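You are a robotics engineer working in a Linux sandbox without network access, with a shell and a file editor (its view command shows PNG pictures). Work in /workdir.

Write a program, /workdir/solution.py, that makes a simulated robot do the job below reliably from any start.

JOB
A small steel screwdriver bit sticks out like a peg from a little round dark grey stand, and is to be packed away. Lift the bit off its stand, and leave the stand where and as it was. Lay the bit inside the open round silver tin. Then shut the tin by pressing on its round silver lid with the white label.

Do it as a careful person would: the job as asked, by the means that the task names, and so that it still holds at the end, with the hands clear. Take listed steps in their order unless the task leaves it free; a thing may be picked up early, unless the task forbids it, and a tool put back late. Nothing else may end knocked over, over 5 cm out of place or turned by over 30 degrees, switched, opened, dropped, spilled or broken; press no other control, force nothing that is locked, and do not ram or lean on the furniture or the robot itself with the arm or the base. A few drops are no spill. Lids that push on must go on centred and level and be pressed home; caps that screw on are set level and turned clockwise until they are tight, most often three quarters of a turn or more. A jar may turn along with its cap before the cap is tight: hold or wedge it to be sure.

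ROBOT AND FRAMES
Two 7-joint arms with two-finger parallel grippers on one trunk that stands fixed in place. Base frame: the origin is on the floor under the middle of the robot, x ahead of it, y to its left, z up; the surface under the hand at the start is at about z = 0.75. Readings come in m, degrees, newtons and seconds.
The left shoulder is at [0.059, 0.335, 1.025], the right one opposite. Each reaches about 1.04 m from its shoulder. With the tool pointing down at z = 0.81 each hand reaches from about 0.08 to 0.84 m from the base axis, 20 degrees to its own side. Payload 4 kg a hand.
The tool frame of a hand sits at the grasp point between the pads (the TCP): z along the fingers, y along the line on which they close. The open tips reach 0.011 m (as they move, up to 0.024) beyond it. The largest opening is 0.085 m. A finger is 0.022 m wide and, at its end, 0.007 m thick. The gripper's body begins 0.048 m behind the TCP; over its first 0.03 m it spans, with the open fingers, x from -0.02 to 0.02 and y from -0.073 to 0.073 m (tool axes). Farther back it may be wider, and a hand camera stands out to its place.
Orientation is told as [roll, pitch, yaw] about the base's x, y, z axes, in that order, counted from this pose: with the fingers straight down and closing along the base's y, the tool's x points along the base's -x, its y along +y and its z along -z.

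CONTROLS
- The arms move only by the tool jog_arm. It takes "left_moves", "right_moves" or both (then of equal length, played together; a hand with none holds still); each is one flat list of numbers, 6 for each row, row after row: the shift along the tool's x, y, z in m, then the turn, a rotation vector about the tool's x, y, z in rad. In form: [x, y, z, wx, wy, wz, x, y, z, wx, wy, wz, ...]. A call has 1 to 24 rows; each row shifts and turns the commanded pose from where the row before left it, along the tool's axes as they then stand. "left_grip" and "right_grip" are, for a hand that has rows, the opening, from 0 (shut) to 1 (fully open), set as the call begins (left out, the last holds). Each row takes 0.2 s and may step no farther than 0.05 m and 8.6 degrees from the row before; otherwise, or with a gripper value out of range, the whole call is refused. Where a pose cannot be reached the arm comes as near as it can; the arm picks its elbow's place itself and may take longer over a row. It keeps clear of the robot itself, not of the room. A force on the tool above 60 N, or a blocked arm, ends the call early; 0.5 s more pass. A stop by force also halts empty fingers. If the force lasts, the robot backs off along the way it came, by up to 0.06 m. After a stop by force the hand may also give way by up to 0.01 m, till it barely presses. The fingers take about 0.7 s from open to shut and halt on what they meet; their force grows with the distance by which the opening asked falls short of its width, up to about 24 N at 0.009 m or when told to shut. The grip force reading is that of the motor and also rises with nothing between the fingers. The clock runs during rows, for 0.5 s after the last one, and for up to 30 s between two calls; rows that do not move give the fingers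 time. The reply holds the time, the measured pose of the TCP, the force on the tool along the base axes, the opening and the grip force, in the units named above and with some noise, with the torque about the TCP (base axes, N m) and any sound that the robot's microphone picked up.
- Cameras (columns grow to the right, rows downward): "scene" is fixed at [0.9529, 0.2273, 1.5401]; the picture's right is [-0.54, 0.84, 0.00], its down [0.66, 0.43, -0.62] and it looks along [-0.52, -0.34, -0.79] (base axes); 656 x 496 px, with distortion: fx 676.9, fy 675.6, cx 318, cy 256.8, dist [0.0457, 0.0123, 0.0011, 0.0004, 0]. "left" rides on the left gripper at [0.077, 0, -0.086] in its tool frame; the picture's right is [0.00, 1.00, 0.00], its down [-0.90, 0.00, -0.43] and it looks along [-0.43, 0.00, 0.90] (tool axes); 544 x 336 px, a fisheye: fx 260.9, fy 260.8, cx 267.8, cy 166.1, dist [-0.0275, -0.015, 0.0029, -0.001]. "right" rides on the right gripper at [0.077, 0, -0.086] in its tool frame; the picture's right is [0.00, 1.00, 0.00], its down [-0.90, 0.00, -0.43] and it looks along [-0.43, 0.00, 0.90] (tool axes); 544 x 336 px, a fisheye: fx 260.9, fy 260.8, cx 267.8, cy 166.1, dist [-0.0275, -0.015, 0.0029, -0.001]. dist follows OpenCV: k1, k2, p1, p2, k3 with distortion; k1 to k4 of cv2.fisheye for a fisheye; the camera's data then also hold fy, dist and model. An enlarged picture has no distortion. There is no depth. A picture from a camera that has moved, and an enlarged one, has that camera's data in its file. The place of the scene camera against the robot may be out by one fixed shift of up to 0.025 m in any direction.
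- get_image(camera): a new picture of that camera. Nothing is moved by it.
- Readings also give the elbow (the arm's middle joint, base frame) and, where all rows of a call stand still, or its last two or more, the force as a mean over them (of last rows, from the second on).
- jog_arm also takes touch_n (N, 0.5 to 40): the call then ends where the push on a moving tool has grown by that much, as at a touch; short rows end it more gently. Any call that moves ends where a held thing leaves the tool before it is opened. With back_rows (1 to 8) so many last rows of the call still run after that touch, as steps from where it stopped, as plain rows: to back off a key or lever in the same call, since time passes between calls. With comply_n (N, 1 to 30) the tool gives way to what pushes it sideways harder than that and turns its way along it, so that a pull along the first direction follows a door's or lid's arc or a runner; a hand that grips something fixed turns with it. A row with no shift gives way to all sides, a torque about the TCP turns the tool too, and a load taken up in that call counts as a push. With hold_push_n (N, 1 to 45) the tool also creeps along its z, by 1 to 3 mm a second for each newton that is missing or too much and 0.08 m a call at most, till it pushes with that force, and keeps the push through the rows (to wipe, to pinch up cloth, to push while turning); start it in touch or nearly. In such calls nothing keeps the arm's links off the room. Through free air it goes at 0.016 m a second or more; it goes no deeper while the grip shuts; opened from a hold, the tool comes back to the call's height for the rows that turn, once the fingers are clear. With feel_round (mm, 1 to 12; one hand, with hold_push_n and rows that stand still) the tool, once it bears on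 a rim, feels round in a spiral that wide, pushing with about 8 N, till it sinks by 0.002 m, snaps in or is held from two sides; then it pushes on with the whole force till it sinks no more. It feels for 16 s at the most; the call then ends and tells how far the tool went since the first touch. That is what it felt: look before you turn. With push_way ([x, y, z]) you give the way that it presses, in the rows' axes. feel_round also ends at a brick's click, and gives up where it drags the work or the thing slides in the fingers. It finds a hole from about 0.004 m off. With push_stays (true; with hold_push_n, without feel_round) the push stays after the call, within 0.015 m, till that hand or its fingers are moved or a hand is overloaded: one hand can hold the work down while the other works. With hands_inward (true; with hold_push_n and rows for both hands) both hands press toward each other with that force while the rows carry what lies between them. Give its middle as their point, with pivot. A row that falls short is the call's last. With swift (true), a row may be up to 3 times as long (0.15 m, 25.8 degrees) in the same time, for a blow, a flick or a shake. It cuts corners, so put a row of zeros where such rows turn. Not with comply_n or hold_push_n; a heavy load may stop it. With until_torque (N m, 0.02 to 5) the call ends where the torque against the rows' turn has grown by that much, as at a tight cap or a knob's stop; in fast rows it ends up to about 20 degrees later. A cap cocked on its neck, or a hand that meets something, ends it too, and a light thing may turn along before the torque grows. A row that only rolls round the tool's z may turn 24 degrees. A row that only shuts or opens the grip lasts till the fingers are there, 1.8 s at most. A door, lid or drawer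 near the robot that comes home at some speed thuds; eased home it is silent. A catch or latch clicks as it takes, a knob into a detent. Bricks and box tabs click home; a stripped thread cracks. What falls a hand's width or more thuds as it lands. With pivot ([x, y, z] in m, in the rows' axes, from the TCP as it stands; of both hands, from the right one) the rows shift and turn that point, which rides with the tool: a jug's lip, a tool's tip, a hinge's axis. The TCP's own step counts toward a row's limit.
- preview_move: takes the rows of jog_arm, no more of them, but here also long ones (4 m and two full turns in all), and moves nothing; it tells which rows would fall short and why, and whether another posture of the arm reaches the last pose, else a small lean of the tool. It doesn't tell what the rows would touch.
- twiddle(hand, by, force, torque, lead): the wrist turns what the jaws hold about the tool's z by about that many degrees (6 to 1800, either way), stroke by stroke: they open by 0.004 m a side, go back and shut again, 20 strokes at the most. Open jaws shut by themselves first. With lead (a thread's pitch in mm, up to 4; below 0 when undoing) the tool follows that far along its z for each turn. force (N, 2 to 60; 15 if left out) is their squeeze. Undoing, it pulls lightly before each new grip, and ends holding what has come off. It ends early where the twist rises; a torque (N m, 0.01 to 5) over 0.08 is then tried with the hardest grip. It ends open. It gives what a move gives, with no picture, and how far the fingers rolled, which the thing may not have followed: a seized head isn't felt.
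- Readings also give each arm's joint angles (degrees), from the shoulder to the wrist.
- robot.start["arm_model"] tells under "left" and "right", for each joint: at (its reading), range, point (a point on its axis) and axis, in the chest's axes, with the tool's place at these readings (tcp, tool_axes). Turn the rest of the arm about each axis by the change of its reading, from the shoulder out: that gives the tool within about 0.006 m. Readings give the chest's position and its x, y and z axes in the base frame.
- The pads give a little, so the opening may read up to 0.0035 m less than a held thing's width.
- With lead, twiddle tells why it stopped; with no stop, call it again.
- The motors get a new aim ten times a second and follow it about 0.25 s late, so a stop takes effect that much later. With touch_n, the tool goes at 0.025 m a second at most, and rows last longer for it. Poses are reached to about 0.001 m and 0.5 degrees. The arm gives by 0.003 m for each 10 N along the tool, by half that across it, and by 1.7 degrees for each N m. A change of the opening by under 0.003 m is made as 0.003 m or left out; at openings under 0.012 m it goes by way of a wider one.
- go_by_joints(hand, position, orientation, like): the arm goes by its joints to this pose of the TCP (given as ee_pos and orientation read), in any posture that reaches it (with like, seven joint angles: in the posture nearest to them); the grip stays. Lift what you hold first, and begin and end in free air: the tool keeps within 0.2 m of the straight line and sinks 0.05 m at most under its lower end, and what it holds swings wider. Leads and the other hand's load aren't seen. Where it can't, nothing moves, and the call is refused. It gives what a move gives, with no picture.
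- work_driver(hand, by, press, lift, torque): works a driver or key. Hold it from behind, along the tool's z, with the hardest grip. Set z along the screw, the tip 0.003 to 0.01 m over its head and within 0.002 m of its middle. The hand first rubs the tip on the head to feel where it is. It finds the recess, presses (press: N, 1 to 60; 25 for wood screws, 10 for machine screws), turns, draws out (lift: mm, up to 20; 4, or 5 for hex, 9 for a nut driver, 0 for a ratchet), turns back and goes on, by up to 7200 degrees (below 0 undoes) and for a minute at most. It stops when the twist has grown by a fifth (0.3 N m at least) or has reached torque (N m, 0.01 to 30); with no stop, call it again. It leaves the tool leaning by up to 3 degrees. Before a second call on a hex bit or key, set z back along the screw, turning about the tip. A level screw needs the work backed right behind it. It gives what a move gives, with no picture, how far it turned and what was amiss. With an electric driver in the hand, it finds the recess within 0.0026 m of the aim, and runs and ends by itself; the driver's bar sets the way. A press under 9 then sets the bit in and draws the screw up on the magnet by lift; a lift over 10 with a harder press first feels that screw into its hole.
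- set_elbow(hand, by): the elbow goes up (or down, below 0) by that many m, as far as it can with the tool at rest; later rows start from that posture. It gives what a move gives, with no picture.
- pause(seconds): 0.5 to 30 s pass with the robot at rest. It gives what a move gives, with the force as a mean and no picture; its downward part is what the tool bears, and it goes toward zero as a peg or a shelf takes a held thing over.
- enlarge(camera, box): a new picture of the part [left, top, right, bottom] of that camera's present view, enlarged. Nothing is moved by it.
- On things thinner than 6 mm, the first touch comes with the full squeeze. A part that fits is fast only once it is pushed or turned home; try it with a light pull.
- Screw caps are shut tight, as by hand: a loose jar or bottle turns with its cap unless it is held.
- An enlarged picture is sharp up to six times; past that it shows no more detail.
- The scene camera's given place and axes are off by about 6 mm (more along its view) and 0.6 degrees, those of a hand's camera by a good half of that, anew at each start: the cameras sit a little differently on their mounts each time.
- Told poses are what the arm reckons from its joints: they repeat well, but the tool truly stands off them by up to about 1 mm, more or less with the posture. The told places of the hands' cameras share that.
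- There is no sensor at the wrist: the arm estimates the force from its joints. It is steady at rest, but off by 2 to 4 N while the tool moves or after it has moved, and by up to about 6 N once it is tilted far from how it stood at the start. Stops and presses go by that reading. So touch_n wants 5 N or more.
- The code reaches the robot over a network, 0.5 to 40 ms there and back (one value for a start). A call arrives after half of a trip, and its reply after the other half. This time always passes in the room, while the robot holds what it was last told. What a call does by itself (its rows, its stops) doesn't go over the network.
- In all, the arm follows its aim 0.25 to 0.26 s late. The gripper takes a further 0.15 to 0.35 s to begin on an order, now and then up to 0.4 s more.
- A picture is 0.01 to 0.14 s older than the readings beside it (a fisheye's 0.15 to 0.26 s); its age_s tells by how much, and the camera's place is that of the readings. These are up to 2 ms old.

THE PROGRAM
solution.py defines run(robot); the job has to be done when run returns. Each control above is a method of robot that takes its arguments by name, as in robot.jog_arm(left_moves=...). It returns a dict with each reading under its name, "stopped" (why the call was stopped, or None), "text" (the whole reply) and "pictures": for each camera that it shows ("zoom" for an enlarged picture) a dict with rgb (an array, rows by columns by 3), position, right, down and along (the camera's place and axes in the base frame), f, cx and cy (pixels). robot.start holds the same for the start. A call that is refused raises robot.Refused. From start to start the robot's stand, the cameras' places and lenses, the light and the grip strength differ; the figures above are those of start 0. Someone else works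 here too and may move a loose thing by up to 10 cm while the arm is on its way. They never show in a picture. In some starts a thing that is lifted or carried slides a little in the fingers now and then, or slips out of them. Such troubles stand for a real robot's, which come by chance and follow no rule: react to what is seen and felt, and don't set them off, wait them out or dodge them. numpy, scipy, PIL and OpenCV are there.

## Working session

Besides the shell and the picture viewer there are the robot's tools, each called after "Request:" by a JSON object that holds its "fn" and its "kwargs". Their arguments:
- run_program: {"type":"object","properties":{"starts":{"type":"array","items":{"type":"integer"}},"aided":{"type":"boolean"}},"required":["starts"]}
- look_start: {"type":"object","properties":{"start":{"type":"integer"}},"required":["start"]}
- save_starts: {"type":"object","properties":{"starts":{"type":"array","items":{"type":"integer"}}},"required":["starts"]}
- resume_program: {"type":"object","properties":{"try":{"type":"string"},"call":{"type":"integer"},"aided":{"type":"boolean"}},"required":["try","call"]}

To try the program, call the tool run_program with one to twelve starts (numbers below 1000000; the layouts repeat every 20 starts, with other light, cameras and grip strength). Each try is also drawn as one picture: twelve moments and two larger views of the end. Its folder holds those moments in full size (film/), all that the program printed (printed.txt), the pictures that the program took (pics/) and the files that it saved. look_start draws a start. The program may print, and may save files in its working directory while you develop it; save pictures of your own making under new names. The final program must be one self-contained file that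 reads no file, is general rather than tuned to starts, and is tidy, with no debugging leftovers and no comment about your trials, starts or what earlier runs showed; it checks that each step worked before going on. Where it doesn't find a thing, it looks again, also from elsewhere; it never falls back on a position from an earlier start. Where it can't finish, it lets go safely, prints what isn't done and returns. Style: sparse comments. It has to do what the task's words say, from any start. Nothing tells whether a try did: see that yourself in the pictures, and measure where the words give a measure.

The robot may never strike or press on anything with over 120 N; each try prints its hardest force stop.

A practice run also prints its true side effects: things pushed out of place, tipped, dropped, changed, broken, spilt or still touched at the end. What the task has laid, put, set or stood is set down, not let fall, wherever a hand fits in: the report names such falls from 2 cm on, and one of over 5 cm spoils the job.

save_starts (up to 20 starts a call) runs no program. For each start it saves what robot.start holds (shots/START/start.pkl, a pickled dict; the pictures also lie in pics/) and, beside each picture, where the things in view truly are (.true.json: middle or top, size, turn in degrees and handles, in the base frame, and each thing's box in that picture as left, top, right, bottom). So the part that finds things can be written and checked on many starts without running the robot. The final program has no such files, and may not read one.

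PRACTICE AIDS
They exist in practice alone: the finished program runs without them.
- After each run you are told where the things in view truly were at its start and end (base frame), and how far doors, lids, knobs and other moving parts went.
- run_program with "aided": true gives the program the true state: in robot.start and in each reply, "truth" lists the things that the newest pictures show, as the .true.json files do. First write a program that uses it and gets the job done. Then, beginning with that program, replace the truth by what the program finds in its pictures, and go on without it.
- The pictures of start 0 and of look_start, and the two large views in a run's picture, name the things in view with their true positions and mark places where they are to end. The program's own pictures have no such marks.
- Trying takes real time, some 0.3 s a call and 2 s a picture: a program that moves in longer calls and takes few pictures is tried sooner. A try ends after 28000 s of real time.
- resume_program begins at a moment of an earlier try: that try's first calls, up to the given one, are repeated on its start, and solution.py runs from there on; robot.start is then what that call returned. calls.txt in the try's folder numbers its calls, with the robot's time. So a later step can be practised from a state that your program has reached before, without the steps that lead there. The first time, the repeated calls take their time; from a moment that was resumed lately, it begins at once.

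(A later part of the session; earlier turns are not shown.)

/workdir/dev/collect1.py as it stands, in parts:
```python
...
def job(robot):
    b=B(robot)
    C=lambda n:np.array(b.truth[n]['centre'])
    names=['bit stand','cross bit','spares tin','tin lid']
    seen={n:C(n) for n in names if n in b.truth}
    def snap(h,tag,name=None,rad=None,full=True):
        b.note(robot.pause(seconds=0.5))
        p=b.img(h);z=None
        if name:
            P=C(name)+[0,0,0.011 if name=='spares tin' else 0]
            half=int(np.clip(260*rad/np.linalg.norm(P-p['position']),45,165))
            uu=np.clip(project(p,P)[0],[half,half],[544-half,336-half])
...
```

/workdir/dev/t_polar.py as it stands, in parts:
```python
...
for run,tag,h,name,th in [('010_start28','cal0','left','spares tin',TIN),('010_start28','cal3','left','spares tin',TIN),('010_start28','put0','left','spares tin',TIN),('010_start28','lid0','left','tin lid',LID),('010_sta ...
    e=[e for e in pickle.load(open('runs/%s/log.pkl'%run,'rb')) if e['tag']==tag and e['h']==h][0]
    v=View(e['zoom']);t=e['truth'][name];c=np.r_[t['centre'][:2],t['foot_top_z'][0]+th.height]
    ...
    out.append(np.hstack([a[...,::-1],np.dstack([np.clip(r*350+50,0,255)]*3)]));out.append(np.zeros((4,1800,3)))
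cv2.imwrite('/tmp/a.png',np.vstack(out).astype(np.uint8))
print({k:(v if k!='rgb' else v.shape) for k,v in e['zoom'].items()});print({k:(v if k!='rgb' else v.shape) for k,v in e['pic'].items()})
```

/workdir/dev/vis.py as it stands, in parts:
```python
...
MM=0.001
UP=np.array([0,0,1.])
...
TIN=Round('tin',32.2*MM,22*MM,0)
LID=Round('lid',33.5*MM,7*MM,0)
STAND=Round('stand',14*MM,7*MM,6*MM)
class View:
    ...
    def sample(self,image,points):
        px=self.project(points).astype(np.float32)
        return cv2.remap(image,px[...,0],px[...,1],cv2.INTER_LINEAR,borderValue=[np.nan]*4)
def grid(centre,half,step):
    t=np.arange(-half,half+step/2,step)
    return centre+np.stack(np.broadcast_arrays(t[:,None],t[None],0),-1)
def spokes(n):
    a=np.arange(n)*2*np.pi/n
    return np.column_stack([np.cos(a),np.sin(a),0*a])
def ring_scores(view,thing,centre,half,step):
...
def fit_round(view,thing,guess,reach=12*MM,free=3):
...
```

```bash
cd /workdir && sed -i "s/LID=Round('lid',33.5\*MM/LID=Round('lid',33.15*MM/" dev/vis.py && cat >> dev/vis.py <<'E'
def candidates(view,thing,centre,half,count=4,least=0.5):
    points,score=ring_scores(view,thing,centre,half,2*MM)
    peak=(score==ndimage.maximum_filter(score,int(thing.radius/MM)))&(score>least)
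    order=np.argsort(-score[peak])[:count]
    return list(zip(points[peak][order],score[peak][order]))
E
cat > dev/t_coarse.py <<'E'
import sys;sys.path.insert(0,'dev')
from vis import *
import pickle,glob,time,json
np.set_printoptions(precision=0,suppress=True,linewidth=220)
lay={0:(0.775,-0.15),1:(0.875,-0.15),2:(0.825,-0.1)}
for s in range(20):
    st=pickle.load(open('shots/%d/start.pkl'%s,'rb'))
    S=np.array(lay[s%20%3] if 0 else (0,0))
    tj=json.load(open(glob.glob('shots/%d/pics/*scene*.true.json'%s)[0]))
    tj=tj['things'] if isinstance(tj,dict) else tj
    T={t['name']:np.array(t.get('centre',t.get('middle')))[:2] for t in tj}
    v=View(st['pictures']['scene']);o=[];t0=time.time()
    for th,name in((TIN,'spares tin'),(LID,'tin lid'),(STAND,'bit stand')):
        c=candidates(v,th,np.array([0.65,0,0.75+th.height]),0.5,3,0.3)
        def nm(p):
            k=min(T,key=lambda n:np.linalg.norm(T[n]-p[:2]));d=np.linalg.norm(T[k]-p[:2])
            return ('%s%d'%(k.split()[-1],d*1000)) if d<0.06 else str(p[:2]*100)
        o.append(' '.join('%s:%.2f'%(nm(p),sc) for p,sc in c))
    print(s,' | '.join(o),'%.1f'%(time.time()-t0))
E
python3 dev/t_coarse.py
```

```text
0 tin10:0.90 lid18:0.83 [ 34. -36.]:0.41 | tin8:0.94 lid12:0.88 [ 33. -38.]:0.43 | stand11:0.92 plug12:0.87 screwdriver40:0.69 0.1
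1 tin14:0.95 lid18:0.92 [95.  8.]:0.39 | tin22:0.96 lid12:0.96 [94. -8.]:0.41 | screwdriver16:0.86 stand15:0.85 screwdriver12:0.83 0.1
2 tin24:0.93 lid17:0.92 [97. 18.]:0.38 | tin35:0.96 lid24:0.95 [96. 19.]:0.42 | screwdriver5:0.87 screwdriver22:0.82 plug20:0.76 0.1
3 lid0:0.94 tin11:0.85 screwdriver22:0.43 | lid10:0.96 tin19:0.91 screwdriver15:0.44 | plug9:0.85 screwdriver18:0.80 stand10:0.76 0.1
4 tin6:0.92 lid14:0.91 [94. -9.]:0.39 | lid4:0.96 tin14:0.96 [94. -8.]:0.42 | stand7:0.87 screwdriver26:0.85 screwdriver1:0.83 0.1
5 tin29:0.87 lid34:0.83 [91. -9.]:0.39 | tin39:0.91 lid29:0.90 [91. -8.]:0.41 | screwdriver7:0.85 screwdriver28:0.82 stand25:0.75 0.1
6 lid31:0.95 tin18:0.89 tin50:0.44 | lid20:0.96 tin11:0.94 screwdriver44:0.44 | screwdriver41:0.83 [ 73. -34.]:0.83 screwdriver19:0.75 0.1
7 lid24:0.94 tin15:0.88 [96.  8.]:0.36 | lid16:0.96 tin17:0.94 screwdriver33:0.42 | screwdriver27:0.83 screwdriver14:0.78 plug19:0.77 0.1
8 tin12:0.94 lid9:0.75 screwdriver33:0.46 | tin22:0.97 lid12:0.75 screwdriver38:0.49 | stand14:0.94 [ 97. -29.]:0.92 [ 77. -29.]:0.90 0.1
9 tin14:0.87 lid16:0.87 [86. -8.]:0.41 | tin20:0.92 lid14:0.92 screwdriver38:0.44 | stand16:0.89 screwdriver43:0.85 screwdriver15:0.85 0.1
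10 tin21:0.94 lid17:0.93 [76. 32.]:0.45 | lid22:0.97 tin33:0.96 [75. 33.]:0.46 | plug20:0.91 stand17:0.87 screwdriver10:0.80 0.1
11 tin12:0.96 lid18:0.92 screwdriver36:0.46 | tin20:0.97 lid11:0.95 screwdriver38:0.48 | stand13:0.88 plug16:0.87 screwdriver14:0.79 0.2
12 tin8:0.83 lid22:0.73 [ 95. -13.]:0.44 | tin4:0.88 lid8:0.77 [ 99. -12.]:0.46 | stand10:0.91 [103.  15.]:0.88 screwdriver36:0.81 0.1
13 tin28:0.91 lid16:0.86 screwdriver8:0.46 | tin43:0.94 lid32:0.91 screwdriver8:0.47 | screwdriver31:0.85 screwdriver20:0.84 [ 76. -27.]:0.67 0.1
14 tin14:0.96 lid20:0.64 screwdriver14:0.48 | tin13:0.97 lid12:0.65 screwdriver11:0.50 | stand17:0.90 [ 81. -31.]:0.89 screwdriver24:0.82 0.1
15 lid8:0.92 tin14:0.90 screwdriver28:0.42 | lid14:0.96 tin26:0.95 screwdriver22:0.42 | [ 76. -28.]:0.89 screwdriver12:0.80 stand9:0.77 0.1
16 tin12:0.90 lid15:0.83 [ 97. -12.]:0.41 | tin19:0.94 lid9:0.89 screwdriver18:0.44 | stand14:0.93 screwdriver20:0.86 [101.  14.]:0.83 0.1
17 lid18:0.93 tin5:0.93 [90. -4.]:0.39 | lid5:0.96 tin5:0.95 [90. -3.]:0.41 | screwdriver34:0.86 screwdriver6:0.83 stand6:0.83 0.1
18 tin28:0.98 lid11:0.93 [92. -2.]:0.37 | tin48:0.98 lid28:0.96 [91. -1.]:0.39 | stand25:0.89 screwdriver18:0.86 screwdriver31:0.84 0.1
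19 lid28:0.95 tin12:0.95 [74. 37.]:0.47 | tin4:0.96 lid12:0.96 [73. 37.]:0.48 | plug9:0.89 stand9:0.89 screwdriver34:0.75 0.1
```

```bash
cd /workdir && cat > dev/t_bit.py <<'E'
import sys;sys.path.insert(0,'dev')
from vis import *
import pickle
def odd(view,px):
    L=np.log(view.rgb+10)
    fine=cv2.GaussianBlur(L,(0,0),0.3*MM/px)
    k=int(10*MM/px)|1
    small=cv2.medianBlur(view.picture['rgb'],k).astype(np.float32)
    d=fine-np.log(small+10)
    flat=d.reshape(-1,3)[::7]
    keep=np.ones(len(flat),bool)
    for _ in range(3):
        W=np.linalg.inv(np.cov(flat[keep].T)+1e-5*np.eye(3))
        m=np.einsum('ij,jk,ik->i',flat,W,flat);keep=m<12
    return np.sqrt(np.einsum('...j,jk,...k->...',d,W,d)).astype(np.float32)
def edges(view,px):
    L=cv2.GaussianBlur(np.log(view.rgb+10),(0,0),max(0.8,0.15*MM/px))
    g=np.hypot(cv2.Sobel(L,-1,1,0),cv2.Sobel(L,-1,0,1)).max(2)
    return g/np.percentile(g,75)
rows=[]
for run in('011_start24','012_start25','013_start30'):
    a=[];b=[]
    for e in pickle.load(open('runs/%s/log.pkl'%run,'rb')):
        v=View(e['zoom']);P=np.array(e['truth']['cross bit']['centre']);px=np.linalg.norm(P-v.origin)/e['zoom']['f']
        a.append(cv2.resize(np.clip(odd(v,px)*20,0,255),(272,272),interpolation=cv2.INTER_AREA))
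        b.append(cv2.resize(np.clip(edges(v,px)*30,0,255),(272,272),interpolation=cv2.INTER_AREA))
    rows+=[np.hstack(a),np.hstack(b)]
cv2.imwrite('/tmp/a.png',np.vstack(rows).astype(np.uint8))
E
python3 dev/t_bit.py
```

```text
(no output)
```

View /tmp/a.png

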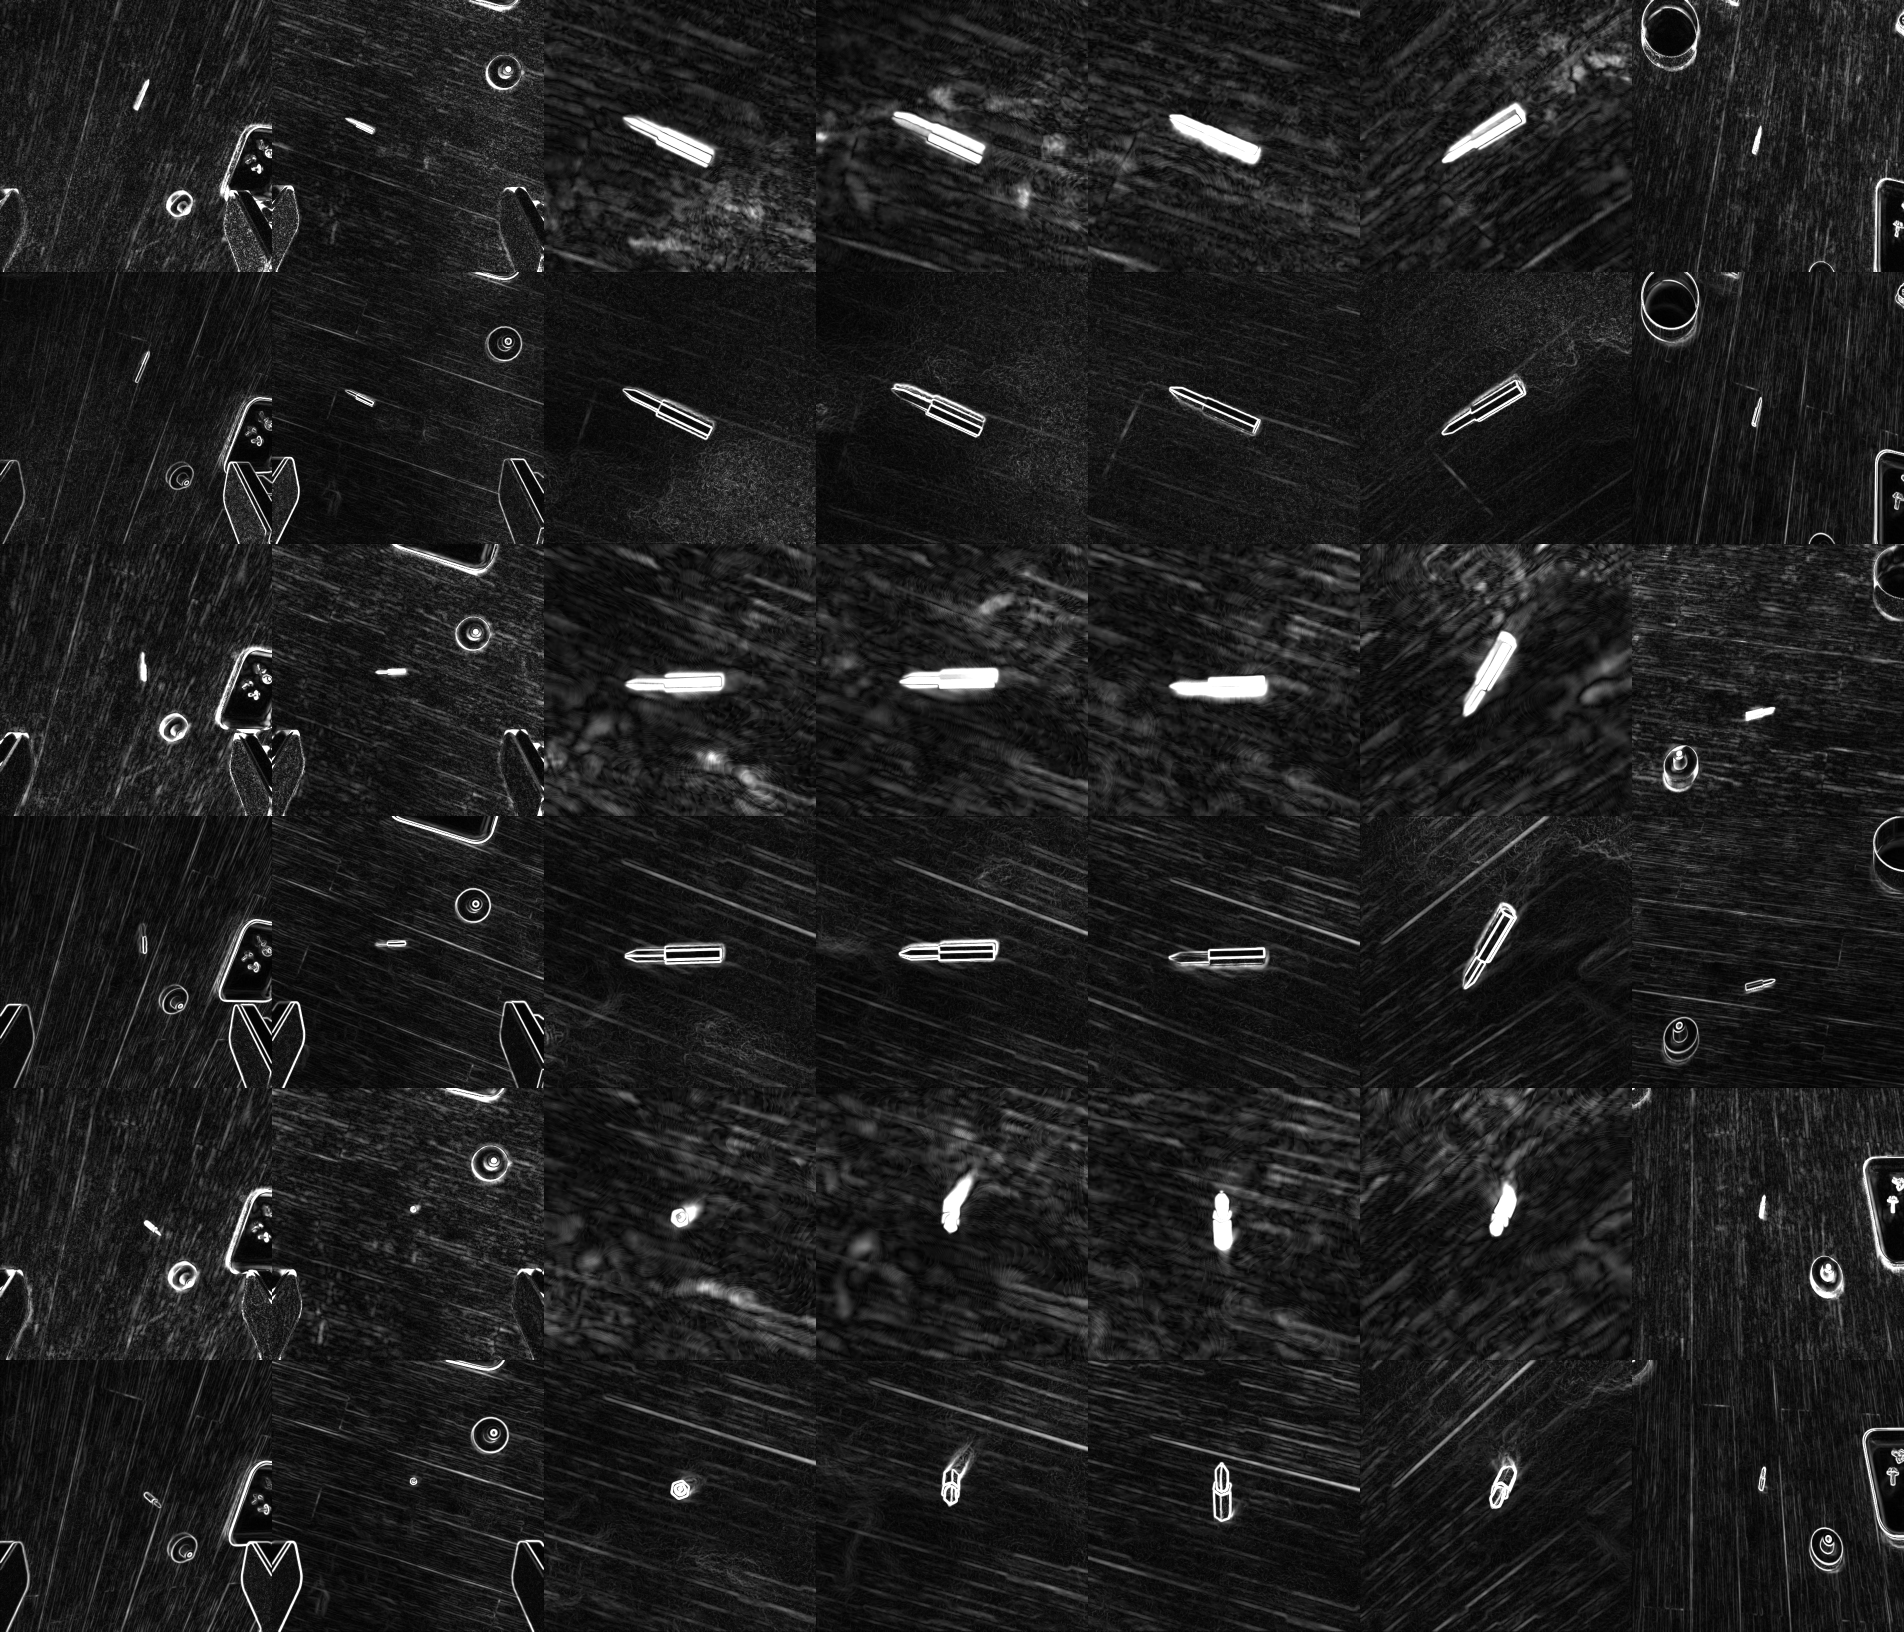

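```bash
cd /workdir && cat >> dev/vis.py <<'E'
def rim_gleam(view,thing,centre):
    out=spokes(72)
    far=out[out@(view.origin-centre)<0]
    grey=np.log(view.rgb.mean(2)+10)
    rim,inner=view.sample(grey,centre+far[None]*(thing.radius-np.array([0.6,2.2])*MM)[:,None,None])
    return np.nanmedian(rim-inner)
def print_share(view,centre):
    grey=np.log(view.sample(view.rgb,grid(centre,20*MM,0.25*MM)).mean(2)+10)
    grey=cv2.GaussianBlur(np.nan_to_num(grey),(0,0),0.7)
    strokes=cv2.morphologyEx(grey,cv2.MORPH_BLACKHAT,np.ones((5,5)))
    return (strokes>0.1).mean()
def oddness(view,point):
    px=np.linalg.norm(point-view.origin)/view.picture['f']
    ground=cv2.medianBlur(view.picture['rgb'],int(10*MM/px)|1).astype(np.float32)
    d=cv2.GaussianBlur(np.log(view.rgb+10),(0,0),max(0.3*MM/px,0.7))-np.log(ground+10)
    plain=d.reshape(-1,3)[::7]
    for _ in range(3):
        weight=np.linalg.inv(np.cov(plain.T)+np.eye(3)*1e-5+FLOOR)
        plain=plain[np.einsum('ij,jk,ik->i',plain,weight,plain)<12]
    odd=np.sqrt(np.einsum('...j,jk,...k->...',d,weight,d))
    return np.clip((odd-4)/6,0,1).astype(np.float32)
FLOOR=4e-4
def find_bit(views,centre,reach,within=np.inf):
    step=0.5*MM
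    maps=[oddness(v,centre) for v in views]
    points=grid(centre,reach+16*MM,step)
    off=np.linalg.norm(points-centre,axis=2)
    def level(z):
        return np.mean([np.nan_to_num(v.sample(m,points+z*UP)) for v,m in zip(views,maps)],0)*(off<within)
    found=[]
    flat=level(2*MM);k=grid(np.zeros(3),16*MM,step)
    for axis in spokes(72)[:36]:
        along,across=abs(k@axis),abs(k@np.cross(UP,axis))
        bar=(along<12.5*MM)&(across<1.8*MM);side=(along<15*MM)&(across>4*MM)&(across<6*MM)
        found.append((cv2.filter2D(flat,-1,(bar/bar.sum()-side/side.sum()).astype(np.float32)),axis,2*MM))
    tall=np.mean([level(z*MM) for z in range(2,25,2)],0)
    r=np.linalg.norm(k,axis=2);dot=r<1.6*MM;ring=(r>5*MM)&(r<7*MM)
    found.append((cv2.filter2D(tall,-1,(dot/dot.sum()-ring/ring.sum()).astype(np.float32)),UP,0))
    best=[]
    for score,axis,z in found:
        score=np.where(off<reach,score,-1)
        best.append((score.max(),points.reshape(-1,3)[score.argmax()]+z*UP,axis))
    return max(best[:-1],key=lambda b:b[0]),best[-1]
E
cat > dev/t_id.py <<'E'
import sys;sys.path.insert(0,'dev')
from vis import *
import pickle,glob,time
np.set_printoptions(precision=2,suppress=True,linewidth=220,floatmode='fixed',sign=' ')
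M=pickle.load(open('/tmp/mounts.pkl','rb'))
rows={};bits={}
for run in sorted(glob.glob('runs/010_*')+glob.glob('runs/009_*')):
    for e in pickle.load(open(run+'/log.pkl','rb')):
        tag=e['tag']
        if tag[:3] in('cal','lay','lai') or tag=='put0':th,name=TIN,'spares tin'
        elif tag[:3] in('lid','put','shu'):th,name=LID,'tin lid'
        else:continue
        t=e['truth'][name];T=np.r_[t['centre'][:2],t['centre'][2]+{'tin':0.011,'lid':0.003}[th.name]]
        v=View(e['zoom'],M[run,e['h']]);f=fit_round(v,th,T)
        rows.setdefault(tag,[]).append([rim_gleam(v,th,f.centre),print_share(v,f.centre)*100])
        if tag in('put0','cal1','cal4','cal0') and e['h']=='left':
            b=find_bit([v],f.centre-21*MM*UP,28*MM,29.5*MM)[0]
            bits.setdefault(tag,[]).append(b[0])
for k,v in rows.items():print(k,np.min(v,0),np.max(v,0))
for k,v in bits.items():print(k,np.array(v))
for run in('011_start24','012_start25','013_start30'):
    E={e['tag']:e for e in pickle.load(open('runs/%s/log.pkl'%run,'rb'))}
    m=M['runs/010_'+run[4:],'right'];t=E['top']['truth']['cross bit'];P=np.r_[t['centre'][:2],0.75]
    for tags in(('top','t45','s'),('wide',),('wide90',)):
        t0=time.time();a,b=find_bit([View(E[k]['zoom'],m) for k in tags],P+[0.004,0.003,0],12*MM)
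        print(run,tags,'lying %.2f'%a[0],(a[1]-P)/MM,np.degrees(np.arctan2(a[2][1],a[2][0])).round(),t['yaw'],'up %.2f'%b[0],(b[1]-P)/MM,'%.1f'%(time.time()-t0))
E
python3 dev/t_id.py
```

```text
cal0 [-0.32  0.05] [ 1.10  0.28]
cal1 [ 0.17  0.05] [ 0.56  0.11]
cal2 [ 0.50  0.00] [ 1.25  0.24]
cal3 [ 0.82  0.00] [ 1.08  0.09]
cal4 [ 0.17  0.02] [ 0.71  0.12]
lay0 [ 0.05  0.08] [  0.76  13.58]
lay1 [ 0.81  0.00] [ 1.28  1.40]
laid [ 0.58  0.00] [ 0.84  2.69]
lid0 [-0.25  4.64] [-0.16  5.39]
lid1 [-0.23  4.44] [-0.14  5.06]
lid2 [-0.21  4.43] [-0.14  4.89]
put0 [ 0.06  0.12] [ 0.29  2.69]
put1 [-0.11  4.50] [-0.03  5.19]
put2 [-0.11  4.52] [-0.03  5.12]
put3 [-0.33  4.56] [-0.12  5.23]
shut [-0.33  4.58] [-0.13  4.93]
cal0 [ 0.02  0.09  0.01  0.02  0.07  0.09  0.08  0.01  0.06  0.03  0.06  0.07  0.09  0.03]
cal1 [ 0.04  0.01  0.05  0.06  0.05  0.04  0.01  0.08  0.02  0.05  0.05  0.04  0.00  0.01]
cal4 [ 0.18  0.15  0.14  0.19  0.18  0.18  0.31  0.19  0.17  0.17  0.16  0.17  0.20  0.18]
put0 [ 0.55  0.50  0.53  0.75  0.70  0.49  0.00  0.00  0.00  0.56  0.55  0.55  0.00  0.71]
011_start24 ('top', 't45', 's') lying 0.92 [-0.50 -2.00  2.00] 85.0 -7.0 up 0.41 [ 0.50  6.50  0.00] 0.2
011_start24 ('wide',) lying 0.88 [ 0.00 -1.00  2.00] 85.0 -7.0 up 0.74 [ 1.00  4.00  0.00] 0.1
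011_start24 ('wide90',) lying 0.95 [ 0.50 -2.50  2.00] 85.0 -7.0 up 0.17 [-1.00  8.00  0.00] 0.1
012_start25 ('top', 't45', 's') lying 0.89 [ 1.00 -1.50  2.00] 115.0 113.0 up 0.44 [ 5.00 -8.50  0.00] 0.2
012_start25 ('wide',) lying 0.93 [ 2.00 -1.00  2.00] 115.0 113.0 up 0.83 [-2.00  7.00  0.00] 0.1
012_start25 ('wide90',) lying 0.93 [ 1.50 -1.00  2.00] 115.0 113.0 up 0.29 [ 1.00 -7.50  0.00] 0.1
013_start30 ('top', 't45', 's') lying 0.33 [ 0.50 -1.50  2.00] 120.0 -83.0 up 0.83 [-1.00  0.00  0.00] 0.1
013_start30 ('wide',) lying 0.24 [ 5.00 -7.50  2.00] 125.0 -83.0 up 0.96 [-1.00  0.50  0.00] 0.1
013_start30 ('wide90',) lying 0.78 [ 6.00 -4.00  2.00] 150.0 -83.0 up 0.75 [-3.00  1.00  0.00] 0.1
```

```bash
cd /workdir; ls; ls dev runs; cat dev/vis.py
```

```text
dev
pics
runs
shots
solution.py
start0
dev:
base.py
clear.py
clear2.py
collect1.py
dump.py
kin.py
mont.py
t_all.py
t_bit.py
t_cal.py
t_coarse.py
t_id.py
t_lid.py
t_polar.py
vis.py

runs:
002_start1
003_start1
004_start19
005_start1
006_start1
007_start1
008_start1
009_start0
009_start5
010_start20
010_start21
010_start22
010_start23
010_start24
010_start25
010_start26
010_start27
010_start28
010_start29
010_start30
010_start31
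011_start24
012_start25
013_start30
014_start23
014_start28
014_start31
import cv2
import numpy as np
from scipy import ndimage
from scipy.optimize import least_squares
from scipy.spatial.transform import Rotation
from collections import namedtuple
MM=0.001
UP=np.array([0,0,1.])
Round=namedtuple('Round','name radius height wall')
TIN=Round('tin',32.2*MM,22*MM,0)
LID=Round('lid',33.15*MM,7*MM,0)
STAND=Round('stand',14*MM,7*MM,6*MM)

class View:
    def __init__(self,picture,mount=np.zeros(6)):
        self.picture=picture
        self.rgb=picture['rgb'].astype(np.float32)
        soft=cv2.GaussianBlur(self.rgb,(0,0),0.7)
        self.red=(soft[...,0]-soft[...,2])/(soft[...,0]+soft[...,2]+8)
        self.remount(mount)
    def remount(self,mount):
        told=np.column_stack([self.picture[k] for k in('right','down','along')])
        self.origin=np.array(self.picture['position'])+told@mount[:3]
        self.axes=told@Rotation.from_rotvec(mount[3:]).as_matrix()
    def project(self,points):
        c=(points-self.origin)@self.axes
        lens=self.picture;k=lens.get('dist')
        if lens.get('model')=='fisheye':
            r=np.hypot(c[...,0],c[...,1])+1e-12;t=np.arctan2(r,c[...,2])
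            s=t*(1+k[0]*t**2+k[1]*t**4+k[2]*t**6+k[3]*t**8)/r
            x,y=c[...,0]*s,c[...,1]*s
        else:
            depth=np.maximum(c[...,2],1e-6);x,y=c[...,0]/depth,c[...,1]/depth
            if k is not None:
                r=x*x+y*y;s=1+k[0]*r+k[1]*r**2+k[4]*r**3
                x,y=x*s+2*k[2]*x*y+k[3]*(r+2*x*x),y*s+k[2]*(r+2*y*y)+2*k[3]*x*y
        return np.stack([lens['f']*x+lens['cx'],lens.get('fy',lens['f'])*y+lens['cy']],-1)
    def sample(self,image,points):
        px=self.project(points).astype(np.float32)
        return cv2.remap(image,px[...,0],px[...,1],cv2.INTER_LINEAR,borderValue=[np.nan]*4)
def grid(centre,half,step):
    t=np.arange(-half,half+step/2,step)
    return centre+np.stack(np.broadcast_arrays(t[:,None],t[None],0),-1)
def spokes(n):
    a=np.arange(n)*2*np.pi/n
    return np.column_stack([np.cos(a),np.sin(a),0*a])
def ring_scores(view,thing,centre,half,step):
    gap=max(2.5*MM,1.5*step)
    pad=int((thing.radius+gap)/step)+2
    points=grid(centre,half+pad*step,step)
    red=view.sample(view.red,points)
    n=len(red)-2*pad
    def shifted(offset):
        i,j=pad+np.rint(offset[:2]/step).astype(int)
        return red[i:i+n,j:j+n]
    score=sum(np.clip(np.nan_to_num(shifted(d*(thing.radius+gap))-shifted(d*(thing.radius-gap)))/0.15,0,1) for d in spokes(40))/40
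    return points[pad:-pad,pad:-pad],ndimage.gaussian_filter(score,1.0)
def tilted(lean):
    return Rotation.from_rotvec([-lean[1],lean[0],0]).as_matrix()
def edge_rays(view,thing,centre,lean,window):
    out=spokes(240)@tilted(lean).T
    near=((view.origin-centre)*out).sum(1)>thing.radius
    step=0.1*MM;s=np.arange(-window-MM,window+MM,step)
    base=centre-np.outer(near*thing.wall,UP)
    red=view.sample(view.red,base[:,None]+out[:,None]*(thing.radius+s)[:,None])
    rise=np.nan_to_num(ndimage.gaussian_filter1d(red,2.0,axis=1,order=1))[:,10:-10]
    rise=ndimage.gaussian_filter1d(rise,0.7,axis=0,mode='wrap')
    best=rise[:,1:-1].argmax(1)+1;k=np.arange(len(out))
    a,b,c=rise[k,best-1],rise[k,best],rise[k,best+1]
    good=(b>0.008)&(b>=a)&(b>=c)
    at=s[10+best]+step*0.5*(a-c)/np.minimum(a-2*b+c,-1e-9)
    points=base+out*(thing.radius+at)[:,None]
    return (points[good]-view.origin)@view.axes
def misfit(view,rays,thing,centre,lean=(0,0)):
    normal=tilted(lean)[:,2];way=rays@view.axes.T
    off=[]
    for drop in np.linspace(0,thing.wall,4 if thing.wall else 1):
        c=centre-drop*normal
        hit=view.origin+way*((c-view.origin)@normal/(way@normal))[:,None]
        off.append(np.linalg.norm(hit-c,axis=1)-thing.radius)
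    return np.min(off,0)/MM
Fit=namedtuple('Fit','centre lean share view rays')
def fit_round(view,thing,guess,reach=12*MM,free=3):
    points,score=ring_scores(view,thing,guess,reach,MM)
    x=np.r_[points.reshape(-1,3)[score.argmax()]/MM,0,0]
    full=lambda v:np.r_[v,x[len(v):]]
    for window,scale in((4*MM,0.6),(2*MM,0.25),(1*MM,0.12)):
        rays=edge_rays(view,thing,x[:3]*MM,x[3:]/30,window)
        if len(rays)<40:return None
        def cost(v):
            v=full(v);return misfit(view,rays,thing,v[:3]*MM,v[3:]/30)
        r=least_squares(cost,x[:free],loss='cauchy',f_scale=scale)
        x=full(r.x)
    keep=abs(r.fun)<0.35
    return Fit(x[:3]*MM,x[3:]/30,keep.sum()/240,view,rays[keep])
def calibrate(fits,thing,table=None):
    def cost(v):
        res=[]
        for f in fits:
            f.view.remount(np.r_[v[:3]*MM,np.radians(v[3:6])])
            res.append(misfit(f.view,f.rays,thing._replace(radius=thing.radius+v[9]*MM),v[6:9]*MM)*np.sqrt(3/len(f.rays))/0.15)
        return np.concatenate(res+[v[:3]/3,v[3:6]/0.4,[v[9]/0.2]])
    x=np.r_[np.zeros(6),fits[0].centre/MM,0]
    r=least_squares(cost,x)
    return np.r_[r.x[:3]*MM,np.radians(r.x[3:6])],r.x[6:9]*MM,r.x[9],np.sqrt(np.mean(r.fun[:-7]**2)*len(r.fun)/3/len(fits))*0.15
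def candidates(view,thing,centre,half,count=4,least=0.5):
    points,score=ring_scores(view,thing,centre,half,2*MM)
    peak=(score==ndimage.maximum_filter(score,int(thing.radius/MM)))&(score>least)
    order=np.argsort(-score[peak])[:count]
    return list(zip(points[peak][order],score[peak][order]))
def rim_gleam(view,thing,centre):
    out=spokes(72)
    far=out[out@(view.origin-centre)<0]
    grey=np.log(view.rgb.mean(2)+10)
    rim,inner=view.sample(grey,centre+far[None]*(thing.radius-np.array([0.6,2.2])*MM)[:,None,None])
    return np.nanmedian(rim-inner)
def print_share(view,centre):
    grey=np.log(view.sample(view.rgb,grid(centre,20*MM,0.25*MM)).mean(2)+10)
    grey=cv2.GaussianBlur(np.nan_to_num(grey),(0,0),0.7)
    strokes=cv2.morphologyEx(grey,cv2.MORPH_BLACKHAT,np.ones((5,5)))
    return (strokes>0.1).mean()
def oddness(view,point):
    px=np.linalg.norm(point-view.origin)/view.picture['f']
    ground=cv2.medianBlur(view.picture['rgb'],int(10*MM/px)|1).astype(np.float32)
    d=cv2.GaussianBlur(np.log(view.rgb+10),(0,0),max(0.3*MM/px,0.7))-np.log(ground+10)
    plain=d.reshape(-1,3)[::7]
    for _ in range(3):
        weight=np.linalg.inv(np.cov(plain.T)+np.eye(3)*1e-5+FLOOR)
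        plain=plain[np.einsum('ij,jk,ik->i',plain,weight,plain)<12]
    odd=np.sqrt(np.einsum('...j,jk,...k->...',d,weight,d))
    return np.clip((odd-4)/6,0,1).astype(np.float32)
FLOOR=4e-4
def find_bit(views,centre,reach,within=np.inf):
    step=0.5*MM
    maps=[oddness(v,centre) for v in views]
    points=grid(centre,reach+16*MM,step)
    off=np.linalg.norm(points-centre,axis=2)
    def level(z):
        return np.mean([np.nan_to_num(v.sample(m,points+z*UP)) for v,m in zip(views,maps)],0)*(off<within)
    found=[]
    flat=level(2*MM);k=grid(np.zeros(3),16*MM,step)
    for axis in spokes(72)[:36]:
        along,across=abs(k@axis),abs(k@np.cross(UP,axis))
        bar=(along<12.5*MM)&(across<1.8*MM);side=(along<15*MM)&(across>4*MM)&(across<6*MM)
        found.append((cv2.filter2D(flat,-1,(bar/bar.sum()-side/side.sum()).astype(np.float32)),axis,2*MM))
    tall=np.mean([level(z*MM) for z in range(2,25,2)],0)
    r=np.linalg.norm(k,axis=2);dot=r<1.6*MM;ring=(r>5*MM)&(r<7*MM)
    found.append((cv2.filter2D(tall,-1,(dot/dot.sum()-ring/ring.sum()).astype(np.float32)),UP,0))
    best=[]
    for score,axis,z in found:
        score=np.where(off<reach,score,-1)
        best.append((score.max(),points.reshape(-1,3)[score.argmax()]+z*UP,axis))
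    return max(best[:-1],key=lambda b:b[0]),best[-1]
```

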